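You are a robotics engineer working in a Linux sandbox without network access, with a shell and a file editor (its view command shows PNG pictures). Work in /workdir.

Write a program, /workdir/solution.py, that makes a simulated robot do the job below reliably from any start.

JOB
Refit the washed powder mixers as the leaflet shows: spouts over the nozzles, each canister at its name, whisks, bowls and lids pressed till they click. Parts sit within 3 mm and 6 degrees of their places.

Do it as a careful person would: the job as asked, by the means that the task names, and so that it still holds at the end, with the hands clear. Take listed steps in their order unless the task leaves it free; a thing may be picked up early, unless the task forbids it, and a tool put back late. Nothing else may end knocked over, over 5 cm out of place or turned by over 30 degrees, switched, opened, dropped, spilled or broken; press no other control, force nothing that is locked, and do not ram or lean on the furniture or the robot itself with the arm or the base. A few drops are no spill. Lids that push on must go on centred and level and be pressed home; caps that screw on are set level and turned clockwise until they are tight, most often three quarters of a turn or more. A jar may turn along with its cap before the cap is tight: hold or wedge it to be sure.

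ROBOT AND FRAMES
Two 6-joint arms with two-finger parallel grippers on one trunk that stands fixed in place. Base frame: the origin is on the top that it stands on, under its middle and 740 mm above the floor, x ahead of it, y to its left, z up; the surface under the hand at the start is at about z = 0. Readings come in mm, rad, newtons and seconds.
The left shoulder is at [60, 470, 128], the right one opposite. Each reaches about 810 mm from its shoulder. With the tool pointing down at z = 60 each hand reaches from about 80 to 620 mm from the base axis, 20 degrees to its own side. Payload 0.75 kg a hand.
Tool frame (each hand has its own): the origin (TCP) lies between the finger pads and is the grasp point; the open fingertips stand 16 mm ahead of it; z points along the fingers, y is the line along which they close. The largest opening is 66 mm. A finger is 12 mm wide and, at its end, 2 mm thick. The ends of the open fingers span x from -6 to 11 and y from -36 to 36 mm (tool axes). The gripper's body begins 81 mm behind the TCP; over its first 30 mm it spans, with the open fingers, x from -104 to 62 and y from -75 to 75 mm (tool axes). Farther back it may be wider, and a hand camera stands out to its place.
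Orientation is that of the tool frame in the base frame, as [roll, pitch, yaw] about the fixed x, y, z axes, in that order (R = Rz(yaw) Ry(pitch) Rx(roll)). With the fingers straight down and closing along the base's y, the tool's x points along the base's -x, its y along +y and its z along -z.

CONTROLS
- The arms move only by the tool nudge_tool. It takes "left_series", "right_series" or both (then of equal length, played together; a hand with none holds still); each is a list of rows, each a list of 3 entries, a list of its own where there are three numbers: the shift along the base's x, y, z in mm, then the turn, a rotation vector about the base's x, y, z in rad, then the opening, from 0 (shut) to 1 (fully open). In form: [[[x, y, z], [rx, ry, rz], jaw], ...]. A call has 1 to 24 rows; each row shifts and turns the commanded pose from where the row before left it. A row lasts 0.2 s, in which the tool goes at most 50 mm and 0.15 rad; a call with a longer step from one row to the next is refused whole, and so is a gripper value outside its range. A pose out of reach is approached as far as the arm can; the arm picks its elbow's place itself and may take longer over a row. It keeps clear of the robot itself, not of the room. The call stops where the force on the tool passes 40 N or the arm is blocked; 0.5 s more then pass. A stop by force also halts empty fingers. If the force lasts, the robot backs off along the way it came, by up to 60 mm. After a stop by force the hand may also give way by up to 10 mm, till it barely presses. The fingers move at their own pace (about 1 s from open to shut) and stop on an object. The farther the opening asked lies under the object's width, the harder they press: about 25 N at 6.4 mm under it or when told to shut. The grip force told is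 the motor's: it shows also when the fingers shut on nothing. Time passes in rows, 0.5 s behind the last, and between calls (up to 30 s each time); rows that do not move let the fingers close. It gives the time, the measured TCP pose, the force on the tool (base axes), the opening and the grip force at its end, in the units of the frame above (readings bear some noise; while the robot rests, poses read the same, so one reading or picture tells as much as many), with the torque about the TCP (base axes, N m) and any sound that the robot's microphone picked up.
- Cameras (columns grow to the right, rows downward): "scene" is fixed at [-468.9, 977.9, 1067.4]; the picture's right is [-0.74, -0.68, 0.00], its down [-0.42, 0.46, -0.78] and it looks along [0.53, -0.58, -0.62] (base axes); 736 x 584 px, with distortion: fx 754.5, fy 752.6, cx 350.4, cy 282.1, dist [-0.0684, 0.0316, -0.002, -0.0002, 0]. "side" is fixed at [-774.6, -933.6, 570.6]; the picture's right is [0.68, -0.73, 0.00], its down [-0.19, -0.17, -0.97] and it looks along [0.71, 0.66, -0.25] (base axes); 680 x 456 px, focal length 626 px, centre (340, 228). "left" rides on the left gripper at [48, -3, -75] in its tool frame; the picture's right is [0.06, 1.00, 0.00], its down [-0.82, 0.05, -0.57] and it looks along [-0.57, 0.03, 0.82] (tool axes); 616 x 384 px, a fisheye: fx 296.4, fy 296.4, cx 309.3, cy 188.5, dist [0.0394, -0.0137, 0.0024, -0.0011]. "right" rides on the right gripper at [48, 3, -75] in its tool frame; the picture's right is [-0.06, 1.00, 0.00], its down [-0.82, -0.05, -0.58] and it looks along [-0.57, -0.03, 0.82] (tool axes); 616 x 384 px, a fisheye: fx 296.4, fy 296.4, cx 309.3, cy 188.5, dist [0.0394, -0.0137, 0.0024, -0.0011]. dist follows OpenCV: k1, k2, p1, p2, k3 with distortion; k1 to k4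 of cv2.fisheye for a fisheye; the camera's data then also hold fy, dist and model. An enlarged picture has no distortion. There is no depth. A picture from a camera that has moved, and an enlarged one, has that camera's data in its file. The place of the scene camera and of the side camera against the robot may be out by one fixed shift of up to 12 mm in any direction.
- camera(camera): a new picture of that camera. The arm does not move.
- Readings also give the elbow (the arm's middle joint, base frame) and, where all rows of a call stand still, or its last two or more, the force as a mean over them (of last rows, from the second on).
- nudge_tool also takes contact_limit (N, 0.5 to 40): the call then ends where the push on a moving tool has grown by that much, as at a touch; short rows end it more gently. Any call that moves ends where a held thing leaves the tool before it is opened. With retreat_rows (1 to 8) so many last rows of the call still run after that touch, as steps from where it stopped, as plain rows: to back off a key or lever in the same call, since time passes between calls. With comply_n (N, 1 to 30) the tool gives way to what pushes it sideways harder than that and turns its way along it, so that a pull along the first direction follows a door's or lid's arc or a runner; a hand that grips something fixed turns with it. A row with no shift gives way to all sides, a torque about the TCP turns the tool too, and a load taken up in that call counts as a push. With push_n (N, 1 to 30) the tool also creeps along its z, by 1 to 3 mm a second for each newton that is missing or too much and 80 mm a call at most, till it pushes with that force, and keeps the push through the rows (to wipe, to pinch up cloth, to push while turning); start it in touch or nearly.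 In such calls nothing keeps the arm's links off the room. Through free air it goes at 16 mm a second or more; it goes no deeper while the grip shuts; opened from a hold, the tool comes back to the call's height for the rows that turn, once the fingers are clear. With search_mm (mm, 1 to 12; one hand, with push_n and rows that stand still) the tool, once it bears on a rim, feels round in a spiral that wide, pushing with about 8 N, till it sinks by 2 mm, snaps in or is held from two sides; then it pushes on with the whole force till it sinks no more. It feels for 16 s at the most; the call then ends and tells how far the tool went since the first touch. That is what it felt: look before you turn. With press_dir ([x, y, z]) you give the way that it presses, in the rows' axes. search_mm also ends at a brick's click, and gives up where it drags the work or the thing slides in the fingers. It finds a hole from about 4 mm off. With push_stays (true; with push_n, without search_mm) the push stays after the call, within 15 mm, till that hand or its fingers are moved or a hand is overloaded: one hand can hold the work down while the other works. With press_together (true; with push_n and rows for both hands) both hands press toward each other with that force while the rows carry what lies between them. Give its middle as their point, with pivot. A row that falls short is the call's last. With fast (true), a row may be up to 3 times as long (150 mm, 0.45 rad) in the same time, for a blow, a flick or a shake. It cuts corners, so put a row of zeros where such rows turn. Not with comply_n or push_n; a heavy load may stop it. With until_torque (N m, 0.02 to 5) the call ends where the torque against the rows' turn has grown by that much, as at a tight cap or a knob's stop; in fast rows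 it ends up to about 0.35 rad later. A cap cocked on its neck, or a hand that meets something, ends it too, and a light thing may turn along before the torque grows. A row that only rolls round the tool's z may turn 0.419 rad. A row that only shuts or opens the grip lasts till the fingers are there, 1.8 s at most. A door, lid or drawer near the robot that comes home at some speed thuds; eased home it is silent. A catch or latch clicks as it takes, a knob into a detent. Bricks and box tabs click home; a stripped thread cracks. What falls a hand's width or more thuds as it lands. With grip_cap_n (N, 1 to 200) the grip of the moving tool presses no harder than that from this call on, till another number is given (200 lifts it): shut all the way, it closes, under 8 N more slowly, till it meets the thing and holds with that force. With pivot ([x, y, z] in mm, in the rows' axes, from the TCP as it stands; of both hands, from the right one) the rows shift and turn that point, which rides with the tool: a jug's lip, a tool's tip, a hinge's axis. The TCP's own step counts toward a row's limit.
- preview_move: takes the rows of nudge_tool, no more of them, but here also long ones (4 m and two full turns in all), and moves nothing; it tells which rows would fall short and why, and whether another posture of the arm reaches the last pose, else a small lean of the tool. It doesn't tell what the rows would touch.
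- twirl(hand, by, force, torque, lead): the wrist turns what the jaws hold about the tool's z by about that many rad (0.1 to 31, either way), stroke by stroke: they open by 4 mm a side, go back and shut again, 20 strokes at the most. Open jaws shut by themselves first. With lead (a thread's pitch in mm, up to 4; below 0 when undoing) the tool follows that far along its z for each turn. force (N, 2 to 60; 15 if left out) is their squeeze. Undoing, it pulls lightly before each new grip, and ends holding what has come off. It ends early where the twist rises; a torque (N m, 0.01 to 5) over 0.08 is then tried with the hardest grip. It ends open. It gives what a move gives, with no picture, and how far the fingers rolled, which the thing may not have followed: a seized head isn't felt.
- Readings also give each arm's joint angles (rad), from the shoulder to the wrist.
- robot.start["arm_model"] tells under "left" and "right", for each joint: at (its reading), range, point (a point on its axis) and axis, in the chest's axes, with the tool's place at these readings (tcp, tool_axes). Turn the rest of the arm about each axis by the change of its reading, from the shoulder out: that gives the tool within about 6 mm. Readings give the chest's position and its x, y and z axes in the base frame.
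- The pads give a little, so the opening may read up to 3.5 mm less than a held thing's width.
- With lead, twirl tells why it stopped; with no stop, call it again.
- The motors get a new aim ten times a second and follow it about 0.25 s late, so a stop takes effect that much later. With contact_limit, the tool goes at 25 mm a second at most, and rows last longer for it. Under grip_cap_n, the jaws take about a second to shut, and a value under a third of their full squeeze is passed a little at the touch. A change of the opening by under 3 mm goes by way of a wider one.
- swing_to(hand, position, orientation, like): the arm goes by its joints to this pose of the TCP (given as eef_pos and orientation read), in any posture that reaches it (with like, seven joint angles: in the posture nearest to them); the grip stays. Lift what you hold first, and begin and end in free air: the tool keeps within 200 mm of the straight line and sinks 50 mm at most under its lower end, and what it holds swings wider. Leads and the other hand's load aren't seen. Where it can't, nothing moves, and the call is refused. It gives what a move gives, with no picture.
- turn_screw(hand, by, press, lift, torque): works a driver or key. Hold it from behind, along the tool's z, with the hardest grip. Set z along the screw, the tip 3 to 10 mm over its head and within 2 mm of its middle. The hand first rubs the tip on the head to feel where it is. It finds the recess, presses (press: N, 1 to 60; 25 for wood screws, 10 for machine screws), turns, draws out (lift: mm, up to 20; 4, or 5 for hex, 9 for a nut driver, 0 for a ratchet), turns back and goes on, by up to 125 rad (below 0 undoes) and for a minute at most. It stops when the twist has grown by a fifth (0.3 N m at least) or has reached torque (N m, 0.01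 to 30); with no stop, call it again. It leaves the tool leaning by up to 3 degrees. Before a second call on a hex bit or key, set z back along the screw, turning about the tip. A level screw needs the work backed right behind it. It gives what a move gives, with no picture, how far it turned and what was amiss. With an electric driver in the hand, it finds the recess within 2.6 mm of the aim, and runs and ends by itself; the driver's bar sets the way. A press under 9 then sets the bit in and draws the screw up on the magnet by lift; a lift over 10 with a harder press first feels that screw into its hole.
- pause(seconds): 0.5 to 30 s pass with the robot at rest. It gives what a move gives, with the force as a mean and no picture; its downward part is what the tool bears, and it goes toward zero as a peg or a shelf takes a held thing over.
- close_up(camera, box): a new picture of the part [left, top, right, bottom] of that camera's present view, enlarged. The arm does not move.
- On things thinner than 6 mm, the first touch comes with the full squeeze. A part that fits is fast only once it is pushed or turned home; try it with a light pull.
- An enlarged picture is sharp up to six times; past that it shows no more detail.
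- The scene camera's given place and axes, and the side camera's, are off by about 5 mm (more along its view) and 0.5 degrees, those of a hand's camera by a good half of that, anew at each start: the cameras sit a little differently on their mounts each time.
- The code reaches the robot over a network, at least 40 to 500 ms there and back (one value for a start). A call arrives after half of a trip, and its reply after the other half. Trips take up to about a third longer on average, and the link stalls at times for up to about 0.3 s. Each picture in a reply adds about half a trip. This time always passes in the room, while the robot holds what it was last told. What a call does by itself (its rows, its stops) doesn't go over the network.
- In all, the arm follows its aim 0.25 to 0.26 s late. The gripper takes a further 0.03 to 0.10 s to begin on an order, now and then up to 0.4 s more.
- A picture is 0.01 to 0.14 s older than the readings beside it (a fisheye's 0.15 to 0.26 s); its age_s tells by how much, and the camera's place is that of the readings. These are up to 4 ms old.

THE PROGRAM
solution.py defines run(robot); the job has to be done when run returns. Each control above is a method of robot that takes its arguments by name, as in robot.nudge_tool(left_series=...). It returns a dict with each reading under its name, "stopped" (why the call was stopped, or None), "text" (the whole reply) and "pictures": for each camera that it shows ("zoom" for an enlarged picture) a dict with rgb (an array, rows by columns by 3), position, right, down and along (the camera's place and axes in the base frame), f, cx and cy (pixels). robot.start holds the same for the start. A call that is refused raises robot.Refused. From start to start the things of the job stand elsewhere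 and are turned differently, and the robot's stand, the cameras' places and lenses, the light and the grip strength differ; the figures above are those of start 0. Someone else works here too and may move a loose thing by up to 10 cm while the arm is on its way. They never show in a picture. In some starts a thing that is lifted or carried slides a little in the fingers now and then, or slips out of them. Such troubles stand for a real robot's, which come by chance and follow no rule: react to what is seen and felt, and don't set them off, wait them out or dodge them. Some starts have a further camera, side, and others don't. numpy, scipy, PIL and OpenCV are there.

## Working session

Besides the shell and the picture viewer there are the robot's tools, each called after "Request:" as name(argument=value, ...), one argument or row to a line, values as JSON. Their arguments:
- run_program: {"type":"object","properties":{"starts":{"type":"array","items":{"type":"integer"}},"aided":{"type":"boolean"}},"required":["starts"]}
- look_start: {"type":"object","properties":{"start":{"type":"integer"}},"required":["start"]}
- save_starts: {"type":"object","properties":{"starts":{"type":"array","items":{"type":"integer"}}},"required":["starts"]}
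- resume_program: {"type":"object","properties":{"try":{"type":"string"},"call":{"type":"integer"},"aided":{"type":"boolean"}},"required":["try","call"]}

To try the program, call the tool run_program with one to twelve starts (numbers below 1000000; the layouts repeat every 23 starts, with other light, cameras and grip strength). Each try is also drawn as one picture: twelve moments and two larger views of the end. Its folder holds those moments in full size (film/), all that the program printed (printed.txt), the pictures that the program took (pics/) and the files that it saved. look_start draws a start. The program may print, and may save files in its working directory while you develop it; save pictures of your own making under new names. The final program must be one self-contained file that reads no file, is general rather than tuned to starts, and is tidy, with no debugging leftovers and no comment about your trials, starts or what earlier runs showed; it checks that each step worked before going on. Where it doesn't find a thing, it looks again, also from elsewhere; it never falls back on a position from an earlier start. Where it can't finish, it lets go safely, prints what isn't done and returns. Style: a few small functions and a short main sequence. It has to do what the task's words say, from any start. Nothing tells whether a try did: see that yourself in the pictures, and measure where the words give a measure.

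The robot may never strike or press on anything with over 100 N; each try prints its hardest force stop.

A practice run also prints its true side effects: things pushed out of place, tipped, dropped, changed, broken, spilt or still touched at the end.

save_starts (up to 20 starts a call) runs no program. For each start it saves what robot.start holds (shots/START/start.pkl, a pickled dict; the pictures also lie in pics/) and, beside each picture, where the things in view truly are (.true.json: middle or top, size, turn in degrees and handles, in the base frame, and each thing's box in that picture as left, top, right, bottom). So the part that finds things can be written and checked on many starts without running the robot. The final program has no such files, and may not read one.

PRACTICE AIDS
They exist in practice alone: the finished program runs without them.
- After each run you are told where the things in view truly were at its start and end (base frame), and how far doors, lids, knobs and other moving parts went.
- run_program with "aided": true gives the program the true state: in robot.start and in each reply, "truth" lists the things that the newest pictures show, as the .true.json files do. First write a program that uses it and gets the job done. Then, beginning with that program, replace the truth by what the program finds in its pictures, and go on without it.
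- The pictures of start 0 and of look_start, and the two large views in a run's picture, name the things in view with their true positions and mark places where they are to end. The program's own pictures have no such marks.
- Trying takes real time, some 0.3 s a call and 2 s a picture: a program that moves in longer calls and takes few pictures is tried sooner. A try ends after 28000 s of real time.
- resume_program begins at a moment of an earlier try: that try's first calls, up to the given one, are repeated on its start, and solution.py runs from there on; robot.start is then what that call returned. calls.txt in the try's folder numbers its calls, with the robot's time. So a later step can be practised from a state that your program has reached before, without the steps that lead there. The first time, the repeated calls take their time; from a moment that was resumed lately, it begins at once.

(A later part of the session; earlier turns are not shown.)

```bash
cd /workdir; cat dev/src/j_plan.py dev/src/k_bench.py dev/src/l_find.py
```

```text
# ---------------------------------------------------------- choosing grasps

RETREAT = (25, 35)


def turned_ways(T, turns):
    return T @ flat(0, 0, 0, np.arange(turns) * 2 * np.pi / turns)


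def opening(width):
    return np.minimum(FULL_GAP, width + 18)


def tool_costs(arm, tools, widths, way, solids):
    """How awkward each tool pose is, with its way in and out as (up, back) pairs; inf if it cannot be.
    At the pose itself the fingertips may come as near to things as they have to."""
    q = [joint_angles(backed(tools, *step), arm.shoulder) for step in [(0, 0)] + way]
    room, widths = np.min([joint_room(arm, angles) for angles in q], 0), np.broadcast_to(widths, len(tools))
    clear = np.where(room > 0, 30.0, -1.0)
    for (step, angles), width in itertools.product(enumerate(q), set(widths)):
        rows, balls = np.nonzero((clear > 0) & (widths == width))[0], hand_balls(opening(width))
        if len(rows):
            clear[rows] = np.minimum(clear[rows], arm_clearance(arm, angles[rows], balls[balls[:, 2] < (99 if step else -25)], solids))
    strain = (np.maximum(0, 0.3 - room) / 0.15) ** 2 + 0.1 * q[0][:, 3] ** 2 + 0.03 * q[0][:, 5] ** 2
    strain += (tools[:, 2, 3] < 60) * (tools[:, 2, 1] / 0.26) ** 2
    for bad in arm.shunned:
        strain += 4 * np.exp(-(norm((np.array(q) - bad) * LEVERS, axis=2).min(0) / 80) ** 2)
    return np.where(clear > 1, strain + (np.maximum(0, 10 - clear) / 2.5) ** 2, np.inf)


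def approach(steep, distance):
    return 3 + distance / 30 + 0.6 * steep * distance, (1 - steep) * distance


def lift(steep, T):
    """Straight up out of a socket; from the table, the way that the hand came."""
    return (32, 0) if T[2, 3] > 4 and T[2, 2] > 0.9 else (14 + 20 * steep, 22 * (1 - steep))


def pick_costs(arm, grasps, part, solids):
    tools = part.T @ grasps.open
    way = [(8, 0), approach(grasps.steep, 20), approach(grasps.steep, 60), lift(grasps.steep, part.T)]
    tips = apply(tools, [(-1.2, 0, 15.9), (9, 0, 15.9)])[..., 2].min(1) - np.abs(tools[:, 2, 1]) * opening(grasps.width) / 2
    ground = apply(part.T, part.kind.shape.edges[:, :3])[:, 2].min()
    return np.where(tips > ground - 0.5, grasps.dislike + tool_costs(arm, tools, grasps.width, way, solids), np.inf)


def place_way(hover):
    return [(8, 0), (hover, 0), RETREAT]


def place_costs(arm, kind, T, solids):
    """For each grasp, the least cost among those that the part's symmetry makes equal to it.
    A bowl is best held with its spout toward the camera."""
    grasps = kind.grasps
    least = np.full(len(grasps.held), np.inf)
    np.minimum.at(least, grasps.family, tool_costs(arm, T @ grasps.held, grasps.width, place_way(kind.hover), solids))
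    return least[grasps.family] + 5 * (kind is BOWL) * (grasps.held[:, 0, 0] > -0.2)


class Pick:
    """The cheapest in a table of costs, which has a row for each arm and a column for each grasp.
    If it is direct, the hand can take the part straight to its seat."""

    def __init__(self, bench, part, grasps, costs, direct=False):
        arm, n = np.unravel_index(np.argmin(costs), np.shape(costs))
        self.part, self.arm, self.cost, self.direct = part, bench.arms[arm], np.min(costs), direct
        self.held, self.open, self.width, self.steep = grasps.held[n], grasps.open[n], grasps.width[n], grasps.steep[n]


def plan_pick(bench, part, seat):
    """How to pick a part up: so that it can go to the seat, unless that is much the harder way."""
    kind, solids = part.kind, bench.solids(part)
    picks = np.array([pick_costs(arm, kind.grasps, part, solids) for arm in bench.arms])
    easiest = Pick(bench, part, kind.grasps, picks)
    if easiest.cost > 5:
        rough = Pick(bench, part, kind.rough, [3 + pick_costs(arm, kind.rough, part, solids) for arm in bench.arms])
        easiest = min(easiest, rough, key=lambda pick: pick.cost)
    if seat is None:
        return easiest
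    direct = Pick(bench, part, kind.grasps, picks + [place_costs(arm, kind, seat, solids) for arm in bench.arms], True)
    return direct if direct.cost < easiest.cost + 4 else easiest


def stopover_costs(bench, arm, seat, places):
    """For each place (24 headings at each spot), what it costs to set the load down there and take it on to the seat."""
    part, kind, grasps, solids = arm.load, arm.load.kind, arm.load.kind.grasps, bench.solids()
    rim = kind.shape.edges[::len(kind.shape.edges) // 40, :3]
    room = clearances(np.insert(apply(places, rim), 3, 0, axis=2), solids).min(1)
    alike = kind.turns if upright(places[0]) else 1

    def from_above(tool):
        return min(turned_ways(np.eye(4), kind.turns) @ tool, key=lambda way: (places[0] @ way)[2, 2])

    def costs_at(arm, tool, width):
        costs = np.full(len(places), np.inf)
        costs[room > 15] = tool_costs(arm, places[room > 15] @ from_above(tool), width, place_way(35), solids)
        return costs.reshape(-1, alike, 24 // alike).min(1, keepdims=True).repeat(alike, 1).ravel()

    onward = np.array([place_costs(other, kind, seat, solids) + grasps.dislike for other in bench.arms])
    handy = [n for n in np.unique(grasps.family, return_index=True)[1] if (places[0] @ from_above(grasps.held[n]))[2, 2] < -0.6]
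    best = sorted(itertools.product((0, 1), handy), key=lambda pair: onward[pair])[:6]
    costs = np.min([onward[a, n] + costs_at(bench.arms[a], grasps.held[n], grasps.width[n]) for a, n in best], 0)
    return np.minimum(costs, 30) + costs_at(arm, inv(part.in_hand), part.width) + (np.maximum(0, 45 - room) / 15) ** 2


def stopover(bench, arm, seat):
    """A free place on the table where the hand can set its load down, upright if it may be."""
    x, y, yaw = grid(range(90, 480, 30), range(-330, 331, 30), np.array(ROUND) * DEG)
    for rest in arm.load.kind.rests[:2]:
        places = flat(x, y, 0, yaw) @ rest
        costs = stopover_costs(bench, arm, seat, places)
        log('  stopover cost %.1f' % costs.min())  #DEV
        if np.isfinite(costs.min()):
            return places[np.argmin(costs + norm(places[:, :3, 3] - arm.tool()[:3, 3], axis=1) / 600)]
    raise Trouble(f"no free place for the {arm.load.kind.name}")
# --------------------------------------------------------------- the bench

UNSEEN = [cuboid(0, 800, -650, 650, 0, 110), cuboid(170, 560, -200, 200, 0, 150), cuboid(560, 800, -650, 650, 0, 270)]


class Bench:
    """All that the program knows of the table."""

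    def __init__(self, robot):
        self.arms = [Arm(robot, side) for side in ("left", "right")]
        self.gauge, self.wall, self.area, self.things, self.lost = None, None, None, [], {}

    def standing(self, without=None):
        return [thing for thing in self.things if thing is not without and thing.in_hand is None]

    def loose(self, kind):
        return [thing for thing in self.things if thing.kind is kind and thing.lane is None]

    def lose(self, part):
        """Forget where a part is, but for where to look first."""
        self.things.remove(part)
        self.lost[part.kind] = part.T[:3, 3] * [1, 1, 0]

    def is_seated(self, kind, lane):
        return any(thing.kind is kind and thing.lane == lane for thing in self.things)

    def seat(self, kind, lane):
        return self.gauge.machine @ flat(kind.seat[0], lane, kind.seat[1])

    def solids(self, without=None):
        if self.wall is None:
            return ROBOT_SOLIDS + UNSEEN
        return (ROBOT_SOLIDS + [self.wall] + set_at(self.gauge.machine, MACHINE_SOLIDS)
                + [solid for thing in self.standing(without) for solid in set_at(thing.T, thing.kind.solids)])

    def screens(self, near, without=None):
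        """The machine and the things that may hide something at that place."""
        return sum((thing.kind.shape.edgeless().placed(thing.T) for thing in self.standing(without)
                    if norm(thing.T[:2, 3] - near[:2, 3]) < 170), MACHINE.edgeless().placed(self.gauge.machine))

    def landmark(self, without=None):
        """The shape of the machine with the larger parts that it has on by now."""
        return sum((thing.kind.shape.placed(inv(self.gauge.machine) @ thing.T) for thing in self.standing(without)
                    if thing.lane and thing.kind not in (SEAL, WHISK, NOZZLE)), MACHINE)

    def clear_for(self, arm):
        """Send the other arm home."""
        for other in self.arms:
            if other is not arm and norm(other.tool()[:3, 3] - home(other)[:3, 3]) > 40:
                travel(other, home(other), self.solids())


def around(T, kind, margin):
    points = kind.shape.edges[:, :3]
    return apply(T, list(itertools.product(*zip(points.min(0) - margin, points.max(0) + margin))))


def pixels_for(view, T, mm):
    return int(mm * view.focal[0] / norm(T[:3, 3] - view.camera[:3, 3]))


# ----------------------------------------------------------- finding things

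STOCK = (LEAFLET, MATCHA, COCOA, LID, LID, TRAP, TRAP, BOWL, BOWL, NOZZLE, NOZZLE, STAND, SEAL, SEAL, WHISK, WHISK)
CELL = 4
TABLE = np.mgrid[-80:860:CELL, -680:680:CELL, :1].astype(float)[..., 0].transpose(1, 2, 0)


def covered(view, shape):
    """The pixels that a shape, given in the room, covers."""
    corners = apply(inv(view.camera), shape.triangles)
    share = np.linspace(0, 1, 5, endpoint=False)[:, None]
    rims = (corners[:, :, None] * (1 - share) + np.roll(corners, -1, 1)[:, :, None] * share).reshape(-1, 15, 3)
    mask = np.zeros(view.rgb.shape[:2], np.uint8)
    for rim in view.project(rims[(rims[..., 2] > 0).any(1)]):
        cv2.fillPoly(mask, [np.rint(rim).astype(np.int32)], 1)
    return cv2.dilate(mask, np.ones((5, 5))) > 0


def explain(view, thing):
    view.blank |= covered(view, (thing.kind.body + thing.kind.shape).placed(thing.T))


def pixels_at(view, points):
    """The rows and columns at which a view shows points of the room; outside it, its blank corner."""
    pixels = view.project(apply(inv(view.camera), points))
    pixels = np.rint(pixels * view.holds(pixels)[..., None]).astype(int)
    return pixels[..., 1], pixels[..., 0]


def sort_colours(view, machine):
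    """Tell each pixel's colour, as against that of the table.  Blank pixels tell nothing."""
    rows, columns = np.indices(view.rgb.shape[:2])
    beyond = np.hypot(columns - view.centre[0], rows - view.centre[1]) > view.focal[0]
    view.blank = beyond | covered(view, view.screens.placed(view.camera) + MACHINE.placed(machine))
    tones = np.log(view.rgb + 6.0)
    warm = (tones[..., 0] - tones[..., 2] > 0.12) & ~view.blank
    at = pixels_at(view, TABLE[30:170:4, 40:-40:4])
    tones -= np.median(tones[at][warm[at]], 0) if warm[at].any() else (5, 4.9, 4.7)
    light, red, blue = tones.mean(2), tones[..., 0] - tones[..., 1], tones[..., 2] - tones[..., 1]
    grey = (blue - red > 0.15) & (blue - red < 0.5) & (blue > 0.06)
    view.colours = {"table": (np.abs(red) < 0.08) & (np.abs(blue) < 0.09),
                    "red": (red > 0.33) & (blue > -0.3), "amber": (blue < -0.22) & (red > -0.08),
                    "brown": (red > 0.08) & (red < 0.45) & (blue > -0.3) & (light < -0.12),
                    "green": (red < -0.15) & (blue < 0.05), "blue": blue - red > 0.55,
                    "white": grey & (light > 0.05), "grey": grey & (light > -0.95), "black": grey & (light < -0.2)}
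    view.blank &= ~((view.colours["red"] | view.colours["amber"]) & (light > -0.7)) | beyond


def agreement(views, colour, points):
    """For each point, the share of the views that show the colour there."""
    hits, seen = 0, 0.2
    for view in views:
        at = pixels_at(view, points)
        hits, seen = hits + (view.colours[colour][at] & ~view.blank[at]), seen + ~view.blank[at]
    return hits / seen


def table_top(views):
    """The cells of TABLE that lie on the table."""
    bare = cv2.morphologyEx(np.uint8(agreement(views, "table", TABLE) > 0.5), cv2.MORPH_OPEN, np.ones((5, 5)))
    outline = max(cv2.findContours(bare, cv2.RETR_EXTERNAL, cv2.CHAIN_APPROX_SIMPLE)[0], key=cv2.contourArea)
    return cv2.fillConvexPoly(0 * bare, cv2.convexHull(outline), 1) > 0


def stencil(kind, rest):
    """Points that should show a thing's colour and points beside it that should not, with their weights."""
    inner = apply(rest, kind.specks)
    outer = grid(range(-240, 240, 4), range(-240, 240, 4), [0], [0]).T + np.r_[inner.mean(0), 0]
    outer = outer[np.abs(clearances(outer, set_at(rest, kind.solids)) - 9.5) < 3.5, :3]
    outer = outer[norm(outer[:, None, :2] - inner[:, :2], axis=2).min(1) < 28]
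    outer = outer[np.linspace(0, len(outer) - 1, 40).astype(int)]
    return np.vstack([inner, outer]), np.r_[np.full(len(inner), 1 / len(inner)), np.full(40, -0.7 / 40)]


def likely_places(share, area, points, weights, yaws, count=5):
    """The few (x, y, yaw) at which the stencil suits a map of TABLE best."""
    half = int(norm(points[:, :2], axis=1).max() / CELL) + 2
    heats = []
    for yaw in yaws:
        kernel = np.zeros((2 * half + 1,) * 2, np.float32)
        np.add.at(kernel, tuple(np.rint(apply(flat(0, 0, 0, yaw), points)[:, :2] / CELL).astype(int).T + half), weights)
        heats.append(cv2.filter2D(share, -1, kernel) * area)
    heat = np.max(heats, 0)
    rows, columns = np.nonzero((heat == cv2.dilate(heat, np.ones((11, 11)))) & (heat > max(0.05, 0.4 * heat.max())))
    best = np.argsort(-heat[rows, columns])[:count]
    return [np.r_[TABLE[i, j, :2], yaws[np.argmax([h[i, j] for h in heats])]] for i, j in zip(rows[best], columns[best])]


def laid_by_colour(views, colour, points, weights, place, yaws):
    """The pose near a place (x, y, yaw) at which the stencil suits all the views best, and how well."""
    near = grid(*[range(-2, 3)] * 3).T / [1, 1, max(30, norm(points[:, :2], axis=1).max())]
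    for changes in (3 * near, yaws[:, None] * Z, 3 * near, 1.5 * near):
        tries = place + changes
        poses = flat(tries[:, 0], tries[:, 1], 0, tries[:, 2])
        scores = agreement(views, colour, apply(poses, points)) ** 2 @ weights
        place = tries[scores.argmax()]
    return poses[scores.argmax()], scores.max()


def laid_by_edges(bench, views, kind, T):
    """T made finer by the edges in the best views, and how well those bear it out."""
    def worth(view):
        return np.mean(~view.blank[pixels_at(view, apply(T, kind.specks))]) ** 2 / norm(T[:3, 3] - view.camera[:3, 3])

    screens = bench.screens(T)
    mm = 2 + kind.size.max() / 40
    doubt = spread((mm, mm, 2), (0.5, 0.5, 6) if upright(T) else 8)
    fits = [measure(view, kind.shape, T, doubt, screens, reach=pixels_for(view, T, 1.5 * mm + 30 * (kind is LEAFLET)) + 1, stages=(5, 3, 3))
            for view in sorted(views, key=worth)[-3:] if worth(view) > 0.4 * max(map(worth, views))]
    weights = [np.linalg.inv(np.linalg.inv(fit.weight + 1e-4 * np.eye(6)) + spread(1.5, 0.4)) for fit in fits]
    step = np.linalg.solve(sum(weights) + np.linalg.inv(doubt), sum(w @ offset(fit.T, T) for w, fit in zip(weights, fits)) + STILL)
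    return moved(T, step), sum(fit.support * fit.count for fit in fits) / (10 + sum(fit.count for fit in fits))


def with_spout(bench, views, kind, T):
    """T turned so that the spout lies where the views show its colour beside the body, and not where they show none."""
    ways, votes = turned_ways(T, kind.body_turns), 0
    for view in views:
        at = pixels_at(view, apply(ways, kind.spout.specks(30)))
        votes += np.sum((view.colours[kind.colour][at] - 0.35) * ~(view.blank | covered(view, kind.body.placed(T)))[at], 1)
    return laid_by_edges(bench, views, kind, ways[votes.argmax()])[0]


def find(bench, views, kind):
    """The likeliest thing of that kind among what the views show and nothing else explains, or None."""
    share = np.float32(agreement(views, kind.colour, TABLE + Z * kind.specks[:, 2].mean()) ** 2)
    best, best_score = None, 0.08
    for rest in kind.rests:
        points, weights = stencil(kind, rest)
        yaws = np.arange(0, 360 / (kind.body_turns if upright(rest) else 1), 10 if kind.size.max() < 300 else 3) * DEG
        for place in likely_places(share, bench.area, points, weights, yaws):
            near = [view for view in views if not view.blank[pixels_at(view, apply(flat(*place[:2], 0, place[2]), points))].all()]
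            T, suits = laid_by_colour(near, kind.colour, points, weights, place, yaws)
            if 0.9 * suits > best_score:
                T, support = laid_by_edges(bench, near, kind, T @ rest)
                trail.append((kind.name, T, suits, support))  #DEV
                if support > 0.3 and suits * support > best_score:
                    best, best_score = Thing(kind, T), suits * support
    if best:
        best.score = best_score  #DEV
        best.T = with_spout(bench, views, kind, best.T) if kind.spout else best.T
        for view in views:
            explain(view, best)
    return best


def off(solids):
    """The cells of TABLE that these solids leave free."""
    return clearances(np.dstack([TABLE + 15 * Z, 0 * TABLE[..., 0]]), solids) > 8


def matcha_lane(bench, views):
    """The lane whose name plates are green, like the matcha canister's."""
    plates = [apply(bench.gauge.machine, grid(range(94, 112, 2), range(int(y) - 20, int(y) + 21, 2), [TOWER]).T) for y in LANES]
    green = [sum(view.colours["green"][pixels_at(view, plate)].sum() for view in views) for plate in plates]
    log('green', green)  #DEV
    if max(green) < 2 * min(green) + 20:
        raise Trouble("the name plates cannot be told apart")
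    return LANES[np.argmax(green)]


def take_stock(bench, views):
    top = table_top(views)
    bench.wall = cuboid(TABLE[top][:, 0].max(), 1500, -1000, 1000, 0, 1000)
    bench.area = (cv2.erode(np.uint8(top), np.ones((13, 13))) > 0) & off(ROBOT_SOLIDS) & (TABLE[..., 0] > -30)
    for kind in STOCK:
        thing = find(bench, views, kind)
        bench.things += [thing] if thing else []
        if thing and kind is LEAFLET:
            bench.area &= off(set_at(thing.T, kind.solids))
    log('STOCK', *['%s%s%.0f' % (t.kind.name[:3], f1(np.r_[t.T[:3, 3], yaw_of(t.T) / DEG]), 100 * t.score) for t in bench.things]); trail.clear()  #DEV
```

```bash
cd /workdir; cat dev/src/l_survey.py dev/src/m_work.py dev/src/n_main.py
```

```text
# ---------------------------------------------------------- looking around

# Where the left hand's camera looks, which way and from how far; the right one does the mirror image.
SURVEY = [((340, 0, 80), (0.45, -0.45, -0.77), 400), ((330, 0, 80), (0.1, -0.6, -0.8), 310), ((330, 0, 80), (0.6, -0.1, -0.8), 310),
          ((150, 90, 0), -Z, 370), ((170, 300, 0), -Z, 370), ((400, 400, 0), -Z, 420), ((510, 130, 0), -Z, 420)]


def viewpoint(arm, target, direction, distance, solids):
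    """A tool pose from which the camera sees the target, as nearly along that direction as the arm allows."""
    aim = inv(arm.mount @ pose(rot(0.2 * X), (0, 0, 0)) @ flat(0, 0, distance))
    slant, heading, spin = grid((0, 15, 30, 45), range(0, 360, 30), range(0, 360, 30)) * DEG
    ways = hand_pose(target, heading, slant, heading + spin) @ aim
    astray = np.arccos(np.clip(unit(target - (ways @ arm.mount)[:, :3, 3]) @ unit(direction), -1, 1))
    costs = tool_costs(arm, ways, FULL_GAP, [(-25, 0)], solids) + (astray / 0.25) ** 2
    if np.isinf(costs.min()):
        raise Trouble("no place to look from")
    return ways[costs.argmin()]


def calibrate_on(bench, view):
    if bench.gauge is None:
        fit = search_machine(view)
        if fit.support > 0.5:
            bench.gauge = Gauge(bench.arms, flat(*fit.T[:2, 3], 0, yaw_of(fit.T)))
    else:
        fit = sight_machine(view, bench.gauge)
    if fit.support > 0.5 and fit.count > 150:
        e = offset(fit.T, bench.gauge.machine)  #DEV
        bench.gauge.add(view, fit)
        log(view.arm.side, view.arm.robot.n, 'sup %.2f n %d' % (fit.support, fit.count), f1(e * K6), 'M', f1(bench.gauge.machine[:3, 3]), 'cam', f1(view.camera[:3, 3]), f1(view.camera[:3, 2]))  #DEV
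    else: log(view.arm.side, view.arm.robot.n, 'NO FIT sup %.2f n %d' % (fit.support, fit.count))  #DEV


def tour(bench, arm):
    """Views of the whole of an arm's half of the table, one by one."""
    mirror, solids = np.array([1, np.sign(arm.shoulder[1]), 1]), bench.solids() + UNSEEN
    bench.clear_for(arm)
    for target, direction, distance in SURVEY:
        travel(arm, viewpoint(arm, target * mirror, direction * mirror, distance, solids), solids)
        yield


def survey(bench):
    """Look the table over with both hands, and learn on the way where the machine stands and how the arms err."""
    views = []
    for arm in bench.arms:
        for _ in tour(bench, arm):
            if arm.mount_support < 0.8:
                find_mount(arm)
            views.append(arm.look())
            calibrate_on(bench, views[-1])
    if bench.gauge is None:
        raise Trouble("the machine was not found")
    for view in views:
        view.camera = view.arm.tool_at(view.joints) @ view.arm.mount
        sort_colours(view, bench.gauge.machine)
    return views


def glance(bench, arm):
    """A view in which all known things are blank."""
    view = arm.look()
    sort_colours(view, bench.gauge.machine)
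    for thing in bench.standing():
        explain(view, thing)
    return view


def look_round(bench, place):
    """Views of a place from several sides."""
    arm = min(bench.arms, key=lambda arm: norm(arm.shoulder - place))
    solids = bench.solids() + [cylinder(220, 0, 110, *place[:2])]
    bench.clear_for(arm)
    for heading in (0, 2, 4):
        travel(arm, viewpoint(arm, place, (0.35 * np.cos(heading), 0.35 * np.sin(heading), -1), 340, solids), solids)
        yield glance(bench, arm)


def look_for(bench, kind):
    """Find a part that is missing: first round where it was last, then all over the table."""
    near = bench.lost.pop(kind, None)
    part = near is not None and find(bench, list(look_round(bench, near)), kind)
    part = part or find(bench, [glance(bench, arm) for arm in bench.arms for _ in tour(bench, arm)], kind)
    log('  LOOKED FOR', kind.name, part and (f1(part.T[:3, 3]), f1(part.T[:3, 2]), part.score)); trail.clear()  #DEV
    if not part:
        raise Trouble(f"a {kind.name} cannot be found")
    bench.things.append(part)


# ------------------------------------------------------- picking and placing

def headed(view, kind, fit, screens=NOTHING):
    """The pose of a fit.  A bowl's round body tells nothing of its heading, so that is taken from its spout alone."""
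    if kind is BOWL:
        screens, doubt = screens + CUP.edgeless().placed(fit.T), spread(0.2, (0.3, 0.3, 3))
        spout = max((measure(view, SPOUT, fit.T @ flat(0, 0, 0, yaw * DEG), doubt, screens, stages=(6, 4, 3))
                     for yaw in range(-24, 25, 4)), key=lambda fit: fit.support)
        log('  spout sup %.2f %d turn %.1f' % (spout.support, spout.count, wrap(yaw_of(spout.T) - yaw_of(fit.T)) / DEG))  #DEV
        if spout.support > 0.62:
            return fit.T @ flat(0, 0, 0, yaw_of(spout.T) - yaw_of(fit.T))
    return fit.T


def see(bench, arm, part, mm):
    """Measure a standing part that is known to so many mm; if it is not there, it is lost."""
    view = arm.look(around(part.T, part.kind, 2 * mm + 6))
    doubt, screens = spread((mm, mm, 2.5), (0.7, 0.7, 4) if upright(part.T) else 4), bench.screens(part.T, part)
    fit = max((measure(view, part.kind.shape, part.T, doubt, screens, reach=pixels_for(view, part.T, reach), stages=(12, 6, 4))
               for reach in (mm, 2.5 * mm)), key=lambda fit: fit.support)
    log('  see', part.kind.name, arm.robot.n, 'sup %.2f' % fit.support, fit.count, f1(offset(fit.T, part.T) * K6))  #DEV
    if fit.support < 0.45:
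        bench.lose(part)
        raise Trouble(f"the {part.kind.name} is not where it was")
    part.T = headed(view, part.kind, fit, screens)


def holds(arm):
    return arm.load is not None and 0.3 * arm.load.width < arm.read("finger_gap") < arm.load.width + 5


def held_shape(arm):
    """The shape of the held part; a seal that is gripped across is pressed flat."""
    part = arm.load
    scale = min(1, (arm.read("finger_gap") + 0.5) / part.width) if part.kind is SEAL and part.width > 30 else 1
    return part.kind.shape.placed(inv(part.in_hand) @ np.diag([1, scale, 1, 1]) @ part.in_hand)


def sight_load(arm, view):
    """Measure how the part sits in the fingers, in which it may have slid or swung."""
    part, tool = arm.load, arm.tool()
    if not holds(arm):
        raise Trouble(f"the {part.kind.name} is not in the fingers")
    doubt = both(tool[:3, :3]) @ spread((3, 1, 3), (2, 6, 3)) @ both(tool[:3, :3]).T
    fits = []
    for swing, mm in ((0, 1.5), (0, 8), (10, 8), (-10, 8), (22, 8), (-22, 8)):
        T = tool @ pose(rot(swing * DEG * Y)) @ part.in_hand
        A = lever(T[:3, 3] - tool[:3, 3])
        fits.append(measure(view, held_shape(arm), T, A @ doubt @ A.T, reach=pixels_for(view, tool, mm), stages=(12, 6, 4)))
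        best = max(fits, key=lambda fit: fit.support - 0.01 * norm(fit.T[:3, 3] - (tool @ part.in_hand)[:3, 3]))
        if len(fits) > 1 and best.support > 0.62:
            break
    log('  held', arm.robot.n, 'sup %.2f' % best.support, best.count, f1(offset(best.T, tool @ part.in_hand) * K6), len(fits), 'gap', arm.read('finger_gap'))  #DEV
    if best.support > 0.45:
        part.in_hand = inv(tool) @ headed(view, part.kind, best)


def sight_machine_closely(bench, arm, view, part):
    """Put the hand's pose right by the machine, past a part."""
    machine, T = bench.gauge.machine, part.T if part.in_hand is None else arm.tool() @ part.in_hand
    screens = part.kind.shape.edgeless().placed(T)
    for thing in bench.standing(part):
        screens += thing.kind.shape.edgeless().placed(thing.T) if thing.lane else NOTHING
    fit = measure(view, bench.landmark(part), machine, camera_doubt(view, machine, 2, 0.4), screens,
                  reach=pixels_for(view, T, 3), stages=(9, 5, 3, 3))
    before = arm.tool()  #DEV
    if fit.support > 0.42:
        arm.fix = machine @ inv(fit.T) @ arm.fix
        view.camera = arm.tool() @ arm.mount
    log('  mach sup %.2f' % fit.support, fit.count, f1(offset(arm.tool(), before) * K6))  #DEV


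def take(bench, pick):
    """Pick a part up."""
    arm, part, kind = pick.arm, pick.part, pick.part.kind
    log('TAKE', kind.name, arm.side, 'call', arm.robot.n, 'cost %.1f' % pick.cost, 'lean %.0f' % (np.arccos(-pick.held[2, 2]) / DEG), 'width', pick.width, 'direct', pick.direct)  #DEV
    bench.clear_for(arm)
    arm.jaw, arm.fix = opening(pick.width) / FULL_GAP, np.eye(4)
    travel(arm, backed(part.T @ pick.open, *approach(pick.steep, 60)), bench.solids())
    see(bench, arm, part, 6)
    arm.settle(backed(part.T @ pick.open, *approach(pick.steep, 20)), within=2.5, level=5)
    see(bench, arm, part, 1.5)
    arm.settle(part.T @ pick.open, within=1.5, level=2)
    part.in_hand, part.width, arm.load = inv(arm.tool()) @ part.T @ pick.open @ inv(pick.held), pick.width, part
    part.in_hand[1, 3] -= (part.in_hand @ pick.held)[1, 3]
    arm.grip(0, grip_cap_n=kind.squeeze)
    log('  gap', arm.read('finger_gap'), arm.read('grip_force'), f1(offset(part.T @ pick.open, arm.tool()) * K6))  #DEV
    if not holds(arm) or arm.slide(backed(arm.tool(), *lift(pick.steep, part.T))):
        raise Trouble(f"the {kind.name} did not come up")
    sight_load(arm, arm.look(around(arm.tool() @ part.in_hand, kind, 12)))


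def sight(bench, arm, seat):
    """Measure the held part and the hand against the machine; tell how far the part is from the seat."""
    part = arm.load
    view = arm.look(np.vstack([around(arm.tool() @ part.in_hand, part.kind, 8), around(seat, part.kind, 45)]))
    sight_load(arm, view)
    sight_machine_closely(bench, arm, view, part)
    return offset(arm.tool() @ part.in_hand, seat)


def tell(arm, seat, tag):  #DEV
    log('  ', tag, f1(offset(arm.tool() @ arm.load.in_hand, seat) * K6), 'F', f1(arm.read('contact_force')), 'gap', arm.read('finger_gap'))  #DEV


def push(arm, force, rows=6, **options):
    """Bear down with that force, and tell whether something clicked."""
    arm.play([STILL] * rows, push_n=force, press_dir=[0, 0, -1], **options)
    return clicked(arm)


def clicked(arm):
    return "snap" in (arm.reading.get("heard") or "")


def best_turn(bench, arm, T):
    """Of the poses that look the same as T, the one that the hand reaches best with its load."""
    part = arm.load
    ways = turned_ways(T, part.kind.turns)
    costs = tool_costs(arm, ways @ inv(part.in_hand), part.width, place_way(part.kind.hover), bench.solids())
    log('  turn cost %.1f' % costs.min())  #DEV
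    if np.isinf(costs.min()):
        raise Trouble(f"the {part.kind.name} cannot be set there as it is held")
    return ways[costs.argmin()]


def lower_to(arm, T, height, **options):
    arm.settle(backed(T @ inv(arm.load.in_hand), height, 0), arm.load.in_hand[:3, 3], **options)


def press_home(bench, arm, seat):
    """Lower the held part from just over its seat and press it in, feeling for the way if need be."""
    part, kind = arm.load, arm.load.kind
    way = seat[:3, 3] - (arm.tool() @ part.in_hand)[:3, 3]
    arm.slide(shifted(arm.tool(), np.maximum(way, -13)), 0.7)
    tell(arm, seat, 'down')  #DEV
    click = clicked(arm) or push(arm, 5, 6 + int(kind.depth / 5))
    tell(arm, seat, 'push')  #DEV
    if not click and sight(bench, arm, seat)[2] > (kind.depth - 3 if kind.clicks else 2.6):
        click = push(arm, 8, search_mm=4)
        tell(arm, seat, 'search')  #DEV
    if not kind.clicks:
        return sight(bench, arm, seat)[2] < kind.depth - 4
    for force in (13, 20, 28):
        click = click or push(arm, force)
        tell(arm, seat, 'push%d' % force)  #DEV
    return click


def withdraw(arm, up, back):
    """Draw the hand up and back; after pressing, the first go may fall short."""
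    goal = backed(arm.tool(), up, back)
    for _ in range(3):
        if arm.slide(goal) or norm(offset(goal, arm.tool())[:3]) < 8:
            break


def let_go(arm, T):
    """Open and draw back, leaving the part at T."""
    part = arm.load
    arm.grip(opening(part.width), grip_cap_n=200)
    tell(arm, T, 'open')  #DEV
    part.T, part.in_hand, arm.load = T, None, None
    withdraw(arm, *RETREAT)


def ease_off(arm):
    push(arm, 1, 4, comply_n=1)


def pat_down(bench, arm, seal, T):
    """Press with the fingertips on the highest point of a seal that sits cocked on its boss, at T."""
    rim, tip, solids = apply(turned_ways(T, 24), [(17.7, 0, 9)])[:, 0], (3.9, 0, 15.9), bench.solids(seal)
    tools = hand_pose(rim[rim[:, 2].argmax()], *grid(ROUND, (0, 10, 20, 30)) * DEG) @ inv(flat(*tip))
    costs = tool_costs(arm, tools, 0, [(20, 0), RETREAT], solids) + norm(tools[:, :3, 0] - arm.tool()[:3, 0], axis=1)
    arm.jaw = 0
    travel(arm, backed(tools[costs.argmin()], 20, 0), solids)
    arm.settle(backed(tools[costs.argmin()], 5, 0), tip)
    push(arm, 8, 10)
    log('  PAT', f1(apply(arm.tool(), tip) - T[:3, 3]))  #DEV
    withdraw(arm, *RETREAT)
    arm.grip(FULL_GAP)


def inspect(bench, arm, part):
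    """Measure a part that should be in its seat at part.T, or else is cocked there: its pose, and how well that is borne out."""
    kind, view, screens = part.kind, arm.look(around(part.T, part.kind, 35)), bench.screens(part.T, part)
    sight_machine_closely(bench, arm, view, part)

    def fit_from(T, mm):
        return measure(view, kind.shape, T, spread(mm, 2 * mm), screens, reach=pixels_for(view, T, 2 * mm), stages=(12, 6, 4))

    best, tilt = fit_from(part.T, 1), min(0.26, kind.depth / kind.size.min())
    others = [fit_from(part.T, 5)]
    if best.support < 0.64:
        others += [fit_from(moved(part.T, np.r_[Z * kind.depth / 2, turn(2, a * DEG) @ X * tilt]), 3.5) for a in range(0, 360, 45)]
    fit = max([best] + others, key=lambda fit: fit.support + 0.1 * (fit is best))
    log('  CHECK', kind.name, arm.robot.n, *['sup %.2f ' % f.support + f1(offset(f.T, part.T) * K6) for f in {best, fit}])  #DEV
    return headed(view, kind, fit, screens), fit.support


def is_home(kind, miss):
    return norm(miss[:2]) < 3.5 and miss[2] < 3 and norm(miss[3:5]) < 6 * DEG and (kind.turns > 2 or abs(miss[5]) < 6 * DEG)


def check_seat(bench, arm, part):
    """Look whether a part that was let go sits in its seat, from other sides too if in doubt; if not, it is loose again."""
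    kind, seat = part.kind, part.T
    for side in (0.4, -0.4, None):
        T, support = inspect(bench, arm, part)
        if support > 0.58 and is_home(kind, offset(T, seat)):
            part.lane = part.bound
            return
        if side and kind is SEAL and support > 0.55 and norm(offset(T, seat)[:2]) < 5:
            pat_down(bench, arm, part, T)
        elif side:
            travel(arm, viewpoint(arm, seat[:3, 3], (0.5, side, -1), 210, bench.solids()), bench.solids())
    part.T = T
    if support < 0.5:
        bench.lose(part)
    raise Trouble(f"the {kind.name} is not right in its seat")


def put_on(bench, arm):
    """Seat the held part.  A seal is only started on its boss, and drops the rest of the way."""
    part, kind = arm.load, arm.load.kind
    seat = best_turn(bench, arm, bench.seat(kind, part.bound))
    travel(arm, backed(seat @ inv(part.in_hand), kind.hover + 3, 0), bench.solids())
    for _ in range(2):
        sight(bench, arm, seat)
        lower_to(arm, seat, kind.depth + 9, within=1.5)
        sight(bench, arm, seat)
        lower_to(arm, seat, kind.depth + 3.5, within=0.8, heading=min(0.025, 0.9 / kind.size.max()))
        tell(arm, seat, 'over')  #DEV
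        if kind is SEAL:
            lower_to(arm, seat, kind.depth - 3, within=0.8, level=2.5, tries=3)
            tell(arm, seat, 'down')  #DEV
        elif press_home(bench, arm, seat):
            ease_off(arm)
        else:
            withdraw(arm, kind.depth + 12 - (arm.tool() @ part.in_hand - seat)[2, 3], 0)
            continue
        let_go(arm, seat)
        return check_seat(bench, arm, part)
    raise Trouble(f"the {kind.name} does not go home")


def put_down(bench, arm):
    """Set the held part down on the table, at a place from which it can be taken to a seat."""
    part = arm.load
    arm.fix = np.eye(4)
    T = best_turn(bench, arm, stopover(bench, arm, bench.seat(part.kind, part.bound)))
    travel(arm, backed(T @ inv(part.in_hand), 30, 0), bench.solids())
    sight_load(arm, arm.look(around(T, part.kind, 30)))
    lower_to(arm, T, 3, within=3)
    push(arm, 3)
    tell(arm, T, 'set down')  #DEV
    ease_off(arm)
    let_go(arm, shifted(T, (arm.tool() @ part.in_hand - T)[:3, 3] * [1, 1, 0]))


# ----------------------------------------------------------------- the job

def rider(bench, part):
    """The loose part that lies on this one, or else the part itself."""
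    for other in bench.standing(part):
        points = apply(other.T, other.kind.specks)
        above = points[:, 2].mean() > apply(part.T, part.kind.specks)[:, 2].mean()
        inside = clearances(np.insert(points, 3, 0, axis=1), set_at(part.T, part.kind.solids)) < -1
        if other.kind is NOZZLE and other.lane is None and above and inside.any():
            other.bound = LANES[0] if other.T[1, 3] > bench.gauge.machine[1, 3] else LANES[1]
            return other
    return part


def next_pick(bench, kind, lanes):
    """The easiest pick that brings a part of that kind nearer to one of the lanes."""
    while len(bench.loose(kind)) < len(lanes):
        look_for(bench, kind)
    picks = []
    for part, part.bound in zip(sorted(bench.loose(kind), key=lambda part: -part.T[1, 3]), lanes):
        top = rider(bench, part)
        picks.append(plan_pick(bench, top, bench.seat(kind, part.bound) if top is part else None))
    pick = min(picks, key=lambda pick: pick.cost + 3 * (not pick.direct))
    if np.isinf(pick.cost):
        raise Trouble(f"no hand can get at the {pick.part.kind.name}")
    return pick


def give_up_load(bench, arm):
    """A part has left the fingers: it may have fallen into its seat, or else it is lost."""
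    part, T = arm.load, arm.tool() @ arm.load.in_hand
    seat = bench.seat(part.kind, part.bound)
    if norm((T - seat)[:2, 3]) < 15 and (T - seat)[2, 3] < 70:
        let_go(arm, seat)
        check_seat(bench, arm, part)
    else:
        part.T, part.in_hand, arm.load = T, None, None
        bench.lose(part)
        arm.grip(opening(part.width), grip_cap_n=200)


def free_hands(bench):
    """After trouble: set down what is still held, and take the open hands up and away from the work."""
    for arm in bench.arms:
        if arm.load:
            arm.grip(0)
        if holds(arm):
            withdraw(arm, 25, 0)
            put_down(bench, arm)
        elif arm.load:
            give_up_load(bench, arm)
        if arm_clearance(arm, arm.true_joints()[None], hand_balls(0), bench.solids())[0] < 15 or arm.tool()[2, 3] < 110:
            withdraw(arm, *RETREAT)
        arm.fix = np.eye(4)


def refit(bench, kind, lanes):
    """Seat a part of that kind in each of the lanes.  After trouble, try anew and shun the postures in which it came."""
    troubled = False
    for arm in bench.arms:
        arm.shunned = []
    for _ in range(12):
        save(bench)  #DEV
        try:
            if troubled:
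                free_hands(bench)
            troubled, empty = False, [lane for lane in lanes if not bench.is_seated(kind, lane)]
            if not empty:
                return
            pick = next_pick(bench, kind, empty)
            take(bench, pick)
            (put_on if pick.direct else put_down)(bench, pick.arm)
        except Trouble as trouble:
            print(f"Trying again: {trouble}")
            troubled = True
            for arm in bench.arms:
                arm.shunned.append(arm.true_joints())
    raise Trouble(f"the {kind.name} could not be fitted")


def steps(matcha):
    """The leaflet's steps, given the lane that is named MATCHA."""
    return ([(kind, LANES) for kind in (SEAL, WHISK, NOZZLE, BOWL, TRAP)]
            + [(MATCHA, [matcha]), (COCOA, [-matcha]), (LID, LANES)])


def park(bench):
    """Let go of anything still held and take both hands home."""
    for _ in range(3):
        try:
            free_hands(bench)
            return bench.clear_for(None)
        except Trouble as trouble:
            print(f"While parking: {trouble}")


def report(bench):
    for kind, lanes in steps(LANES[0]):
        missing = len(lanes) - sum(thing.kind is kind and thing.lane is not None for thing in bench.things)
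        if missing:
            print(f"Not done: {missing} {kind.name} still to be fitted")


def run(robot):
    bench = Bench(robot)
    try:
        views = survey(bench)
        take_stock(bench, views)
        for kind, lanes in steps(matcha_lane(bench, views)):
            refit(bench, kind, lanes)
    except Trouble as trouble:
        print(f"Giving up: {trouble}")
    park(bench)
    report(bench)
```

```bash
cd /workdir; cat dev/src/x_run.py 2>/dev/null || ls dev dev/src; cat dev/post.py; cat dev/rec.py; dmesg 2>/dev/null | tail -5; cat /sys/fs/cgroup/memory.events 2>/dev/null; tail -3 runs/025_start65/log.txt runs/025_start58/log.txt; ls -la runs/025_start65 | head -30
```

```text
dev:
__pycache__
allmach.pkl
allmach.py
ba0.pkl
ba0.py
build.py
cache
calib.pkl
calib.py
calib2.pkl
calib2.py
calib3.py
dims_finger.py
dims_finger2.py
dims_machine.py
dims_parts.py
ed.py
kin.py
layouts.py
machine0.pkl
mock.py
post.py
rec.py
sheet.py
show.py
sol.py
sol22.py
src
src_v1
stat.py
sum.sh
surv.py
t1.py
t10.py
t11.py
t12.py
t13.py
t14.py
t15.py
t16.py
t17.py
t18.py
t19.py
t2.py
t20.py
t21.py
t22.py
t23.py
t24.py
t25.py
t26.py
t27.py
t28.py
t3.py
t4.py
t5.py
t6.py
t7.py
t8.py
t9.py
tools.py
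truth.py
x_calib.py
x_fric.py
x_phys.py
x_probe.py
x_run.py
x_survey.py

dev/src:
a_geom.py
b_shape.py
c_models.py
d_view.py
e_arm.py
f_gauge.py
g_room.py
h_start.py
i_kinds.py
j_plan.py
k_bench.py
l_find.py
l_survey.py
m_work.py
n_main.py
"""post mortem helpers"""
from tools import *; from rec import load
import glob,sol
exec(open('/workdir/dev/x_run.py').read().split('_run=run')[0])
sol.save=lambda b:None
def bench_at(path,n):
    ks=sorted(int(f.split('ck_')[1][:-4]) for f in glob.glob(f'/workdir/runs/{path}/ck_*.pkl'))
    return restore(None,path,max(k for k in ks if k<=n))
_C={}
def calls(path):
    if path not in _C: _C[path]=load(glob.glob(f'/workdir/runs/{path}')[0]+'/calls.pkl')
    return _C[path]
def view_at(path,n,b=None,off=0):
    b=b or bench_at(path,n); C=calls(path); n-=off; name,kw,r=C[n]; arm=b.arms[kw['camera']=='right']; m=n
    while f'{arm.side}_eef_pos' not in C[m][2]: m-=1
    arm.reading=C[m][2]; v=View(list(r['pictures'].values())[0]); v.arm,v.joints,v.gap=arm,arm.joints(),arm.read('finger_gap')
    v.camera,v.screens=arm.tool()@arm.mount,fingers(v.gap).placed(inv(arm.mount)).edgeless()
    return b,arm,v
import pickle,time,copy,zlib
class Recorder:
    """dev only: logs every call"""
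    def __init__(s,robot):
        s._r=robot; s.start=robot.start; s.Refused=robot.Refused; s.f=open('calls.pkl','wb'); s.n=0; pickle.dump(('start',{},robot.start),s.f); s.t0=time.time()
    def __getattr__(s,name):
        def call(**kw):
            r=getattr(s._r,name)(**kw); s.n+=1; s.last=r
            pickle.dump((name,kw,r),s.f); s.f.flush(); return r
        return call
def load(path):
    out=[]
    with open(path,'rb') as f:
        while True:
            try: out.append(pickle.load(f))
            except (EOFError,pickle.UnpicklingError): return out
class End(BaseException): pass
class Replay:
    Refused=ValueError
    def __init__(s,path,strict=True):
        s.calls=load(path if path.endswith('.pkl') else path+'/calls.pkl'); s.start=s.calls[0][2]; s.n=0; s.strict=strict
    def __getattr__(s,name):
        def call(**kw):
            s.n+=1
            while s.n<len(s.calls) and s.calls[s.n][0]!=name:
                if s.strict: raise End(f'diverged at {s.n}: {name} vs {s.calls[s.n][0]}')
                s.n+=1
            if s.n>=len(s.calls): raise End('end of log')
            s.last=s.calls[s.n][2]; return s.last
        return call
total 221348
drwxr-xr-x  4 agent agent      4096 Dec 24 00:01 .
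drwxr-xr-x 64 agent agent      4096 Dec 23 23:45 ..
-rw-r--r--  1 agent agent 110176312 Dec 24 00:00 calls.pkl
-rw-r--r--  1 agent agent      7675 Jan  1  1970 calls.txt
-rw-r--r--  1 agent agent   7187399 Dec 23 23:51 ck_129.pkl
-rw-r--r--  1 agent agent   7187444 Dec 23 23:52 ck_153.pkl
-rw-r--r--  1 agent agent   7187428 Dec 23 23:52 ck_157.pkl
-rw-r--r--  1 agent agent   7187464 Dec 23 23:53 ck_189.pkl
-rw-r--r--  1 agent agent   7187512 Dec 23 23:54 ck_212.pkl
-rw-r--r--  1 agent agent   7187541 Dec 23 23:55 ck_238.pkl
-rw-r--r--  1 agent agent   7187568 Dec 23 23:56 ck_260.pkl
-rw-r--r--  1 agent agent   7187593 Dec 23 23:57 ck_285.pkl
-rw-r--r--  1 agent agent   7187620 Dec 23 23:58 ck_300.pkl
-rw-r--r--  1 agent agent   7187641 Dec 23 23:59 ck_325.pkl
-rw-r--r--  1 agent agent   7187239 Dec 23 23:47 ck_34.pkl
-rw-r--r--  1 agent agent   7187664 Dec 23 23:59 ck_341.pkl
-rw-r--r--  1 agent agent   7187293 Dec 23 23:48 ck_56.pkl
-rw-r--r--  1 agent agent   7187930 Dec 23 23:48 ck_68.pkl
-rw-r--r--  1 agent agent   7187317 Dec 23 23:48 ck_72.pkl
-rw-r--r--  1 agent agent   7187370 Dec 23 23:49 ck_96.pkl
drwxr-xr-x  2 agent agent      4096 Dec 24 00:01 film
-rw-r--r--  1 agent agent   1308007 Jan  1  1970 film.png
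-rw-r--r--  1 agent agent     18600 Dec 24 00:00 log.txt
drwxr-xr-x  2 agent agent     12288 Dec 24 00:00 pics
-rw-r--r--  1 agent agent         0 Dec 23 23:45 printed.txt
-rw-r--r--  1 agent agent     91077 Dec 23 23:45 solution.pytail: option used in invalid context -- 3
```

```bash
cd /workdir; cat dev/x_run.py; for s in 65 58; do tail -n 6 runs/025_start$s/log.txt; tail -n 3 runs/025_start$s/calls.txt; done; cat /sys/fs/cgroup/memory.events /sys/fs/cgroup/memory.peak /sys/fs/cgroup/memory.max 2>&1 | head -12; df -h /workdir | tail -1; du -sh runs
```

```text
import sys,time,pickle,traceback,glob; sys.path.insert(0,'/workdir/dev')
from rec import Recorder
KINDS=[SEAL,WHISK,NOZZLE,BOWL,TRAP,MATCHA,COCOA,LID,STAND,LEAFLET]
def save(b):
    A=[{k:(v.__dict__ if k=='lens' else b.things.index(v) if k=='load' and v else v) for k,v in a.__dict__.items() if k!='robot'} for a in b.arms]
    TH=[{**t.__dict__,'kind':KINDS.index(t.kind)} for t in b.things]
    pickle.dump((A,b.gauge.machine,TH,b.wall,b.area,{KINDS.index(k):v for k,v in b.lost.items()}),open(f'ck_{b.arms[0].robot.n}.pkl','wb'))
def restore(robot,path,n):
    A,M,TH,wall,area,lost=pickle.load(open(glob.glob(f'/workdir/runs/{path}/ck_{n}.pkl')[0],'rb')); b=Bench.__new__(Bench); b.arms=[]; b.things=[]
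    if robot: robot.n=n
    b.wall,b.area,b.lost=wall,area,{KINDS[k]:v for k,v in lost.items()}
    for d in TH: t=Thing(None,None); t.__dict__.update(d); t.kind=KINDS[d['kind']]; b.things.append(t)
    for d in A:
        a=Arm.__new__(Arm); a.__dict__.update(d); a.shunned=[]; a.robot=robot; a.lens=View.__new__(View); a.lens.__dict__.update(d['lens']); b.arms.append(a)
        a.load=None if d['load'] is None else b.things[d['load']]
    b.gauge=Gauge(b.arms,M)
    return b
_run=run
def run(robot):
    out=sys.stdout; sys.stdout=open('log.txt','w',buffering=1); t=time.time(); robot=Recorder(robot)
    try:
        if RESUME:
            b=restore(robot,*RESUME); HOOK(b); free_hands(b)
            for kind,lanes in steps(55.0): refit(b,kind,lanes)
            b.clear_for(None)
        else: _run(robot)
    except Exception: print(traceback.format_exc()[-1200:])
    print('END real %.0f cpu %.0f calls %d'%(time.time()-t,time.process_time(),robot.n))
RESUME=None
HOOK=lambda b:None
  see cocoa canister 347 sup 0.67 977 [0.4 -0.1 0.4 0.0 -0.0 -0.1]
  settle 12.0,-18.8/0.6 3.0,-4.7/1.3 0.7,2.0/0.1
  gap 54.9 25.2 [-0.5 1.6 3.7 0.5 -0.2 0.2]
  held 352 sup 0.74 960 [0.7 0.9 2.1 0.4 -0.2 -0.1] 2 gap 54.9
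  turn cost 0.2
  held 354 sup 0.79 955 [0.0 0.1 0.0 0.1 0.0 -0.0] 2 gap 54.9
352 866.6 s close_up
353 872.1 s nudge_tool
354 872.4 s close_up
  mach sup 0.70 596 [0.0 -0.4 0.8 0.0 -0.1 0.1]
  settle 1.3,-9.2/0.6 1.8,2.4/0.3 0.9,0.9/0.2 1.2,0.2/0.7 0.5,2.1/0.3
   over [-0.5 -0.1 8.2 -0.2 -0.2 0.1] F [-0.8 -1.5 -1.1] gap 12.9
   down [-0.2 0.0 4.1 0.3 -0.5 -0.1] F [2.9 7.2 2.0] gap 12.9
   push [0.4 0.1 0.3 1.0 -1.3 0.1] F [3.7 8.4 5.7] gap 12.9
  held 399 sup 0.92 157 [-0.3 -0.2 -0.0 -0.4 0.7 -0.1] 2 gap 12.9
397 979.7 s nudge_tool
398 981.9 s nudge_tool
399 982.2 s camera
cat: /sys/fs/cgroup/memory.events: No such file or directory
cat: /sys/fs/cgroup/memory.peak: No such file or directory
cat: /sys/fs/cgroup/memory.max: No such file or directory
/dev/vda        252G   13G   70G  15% /
9.9G	runs
```

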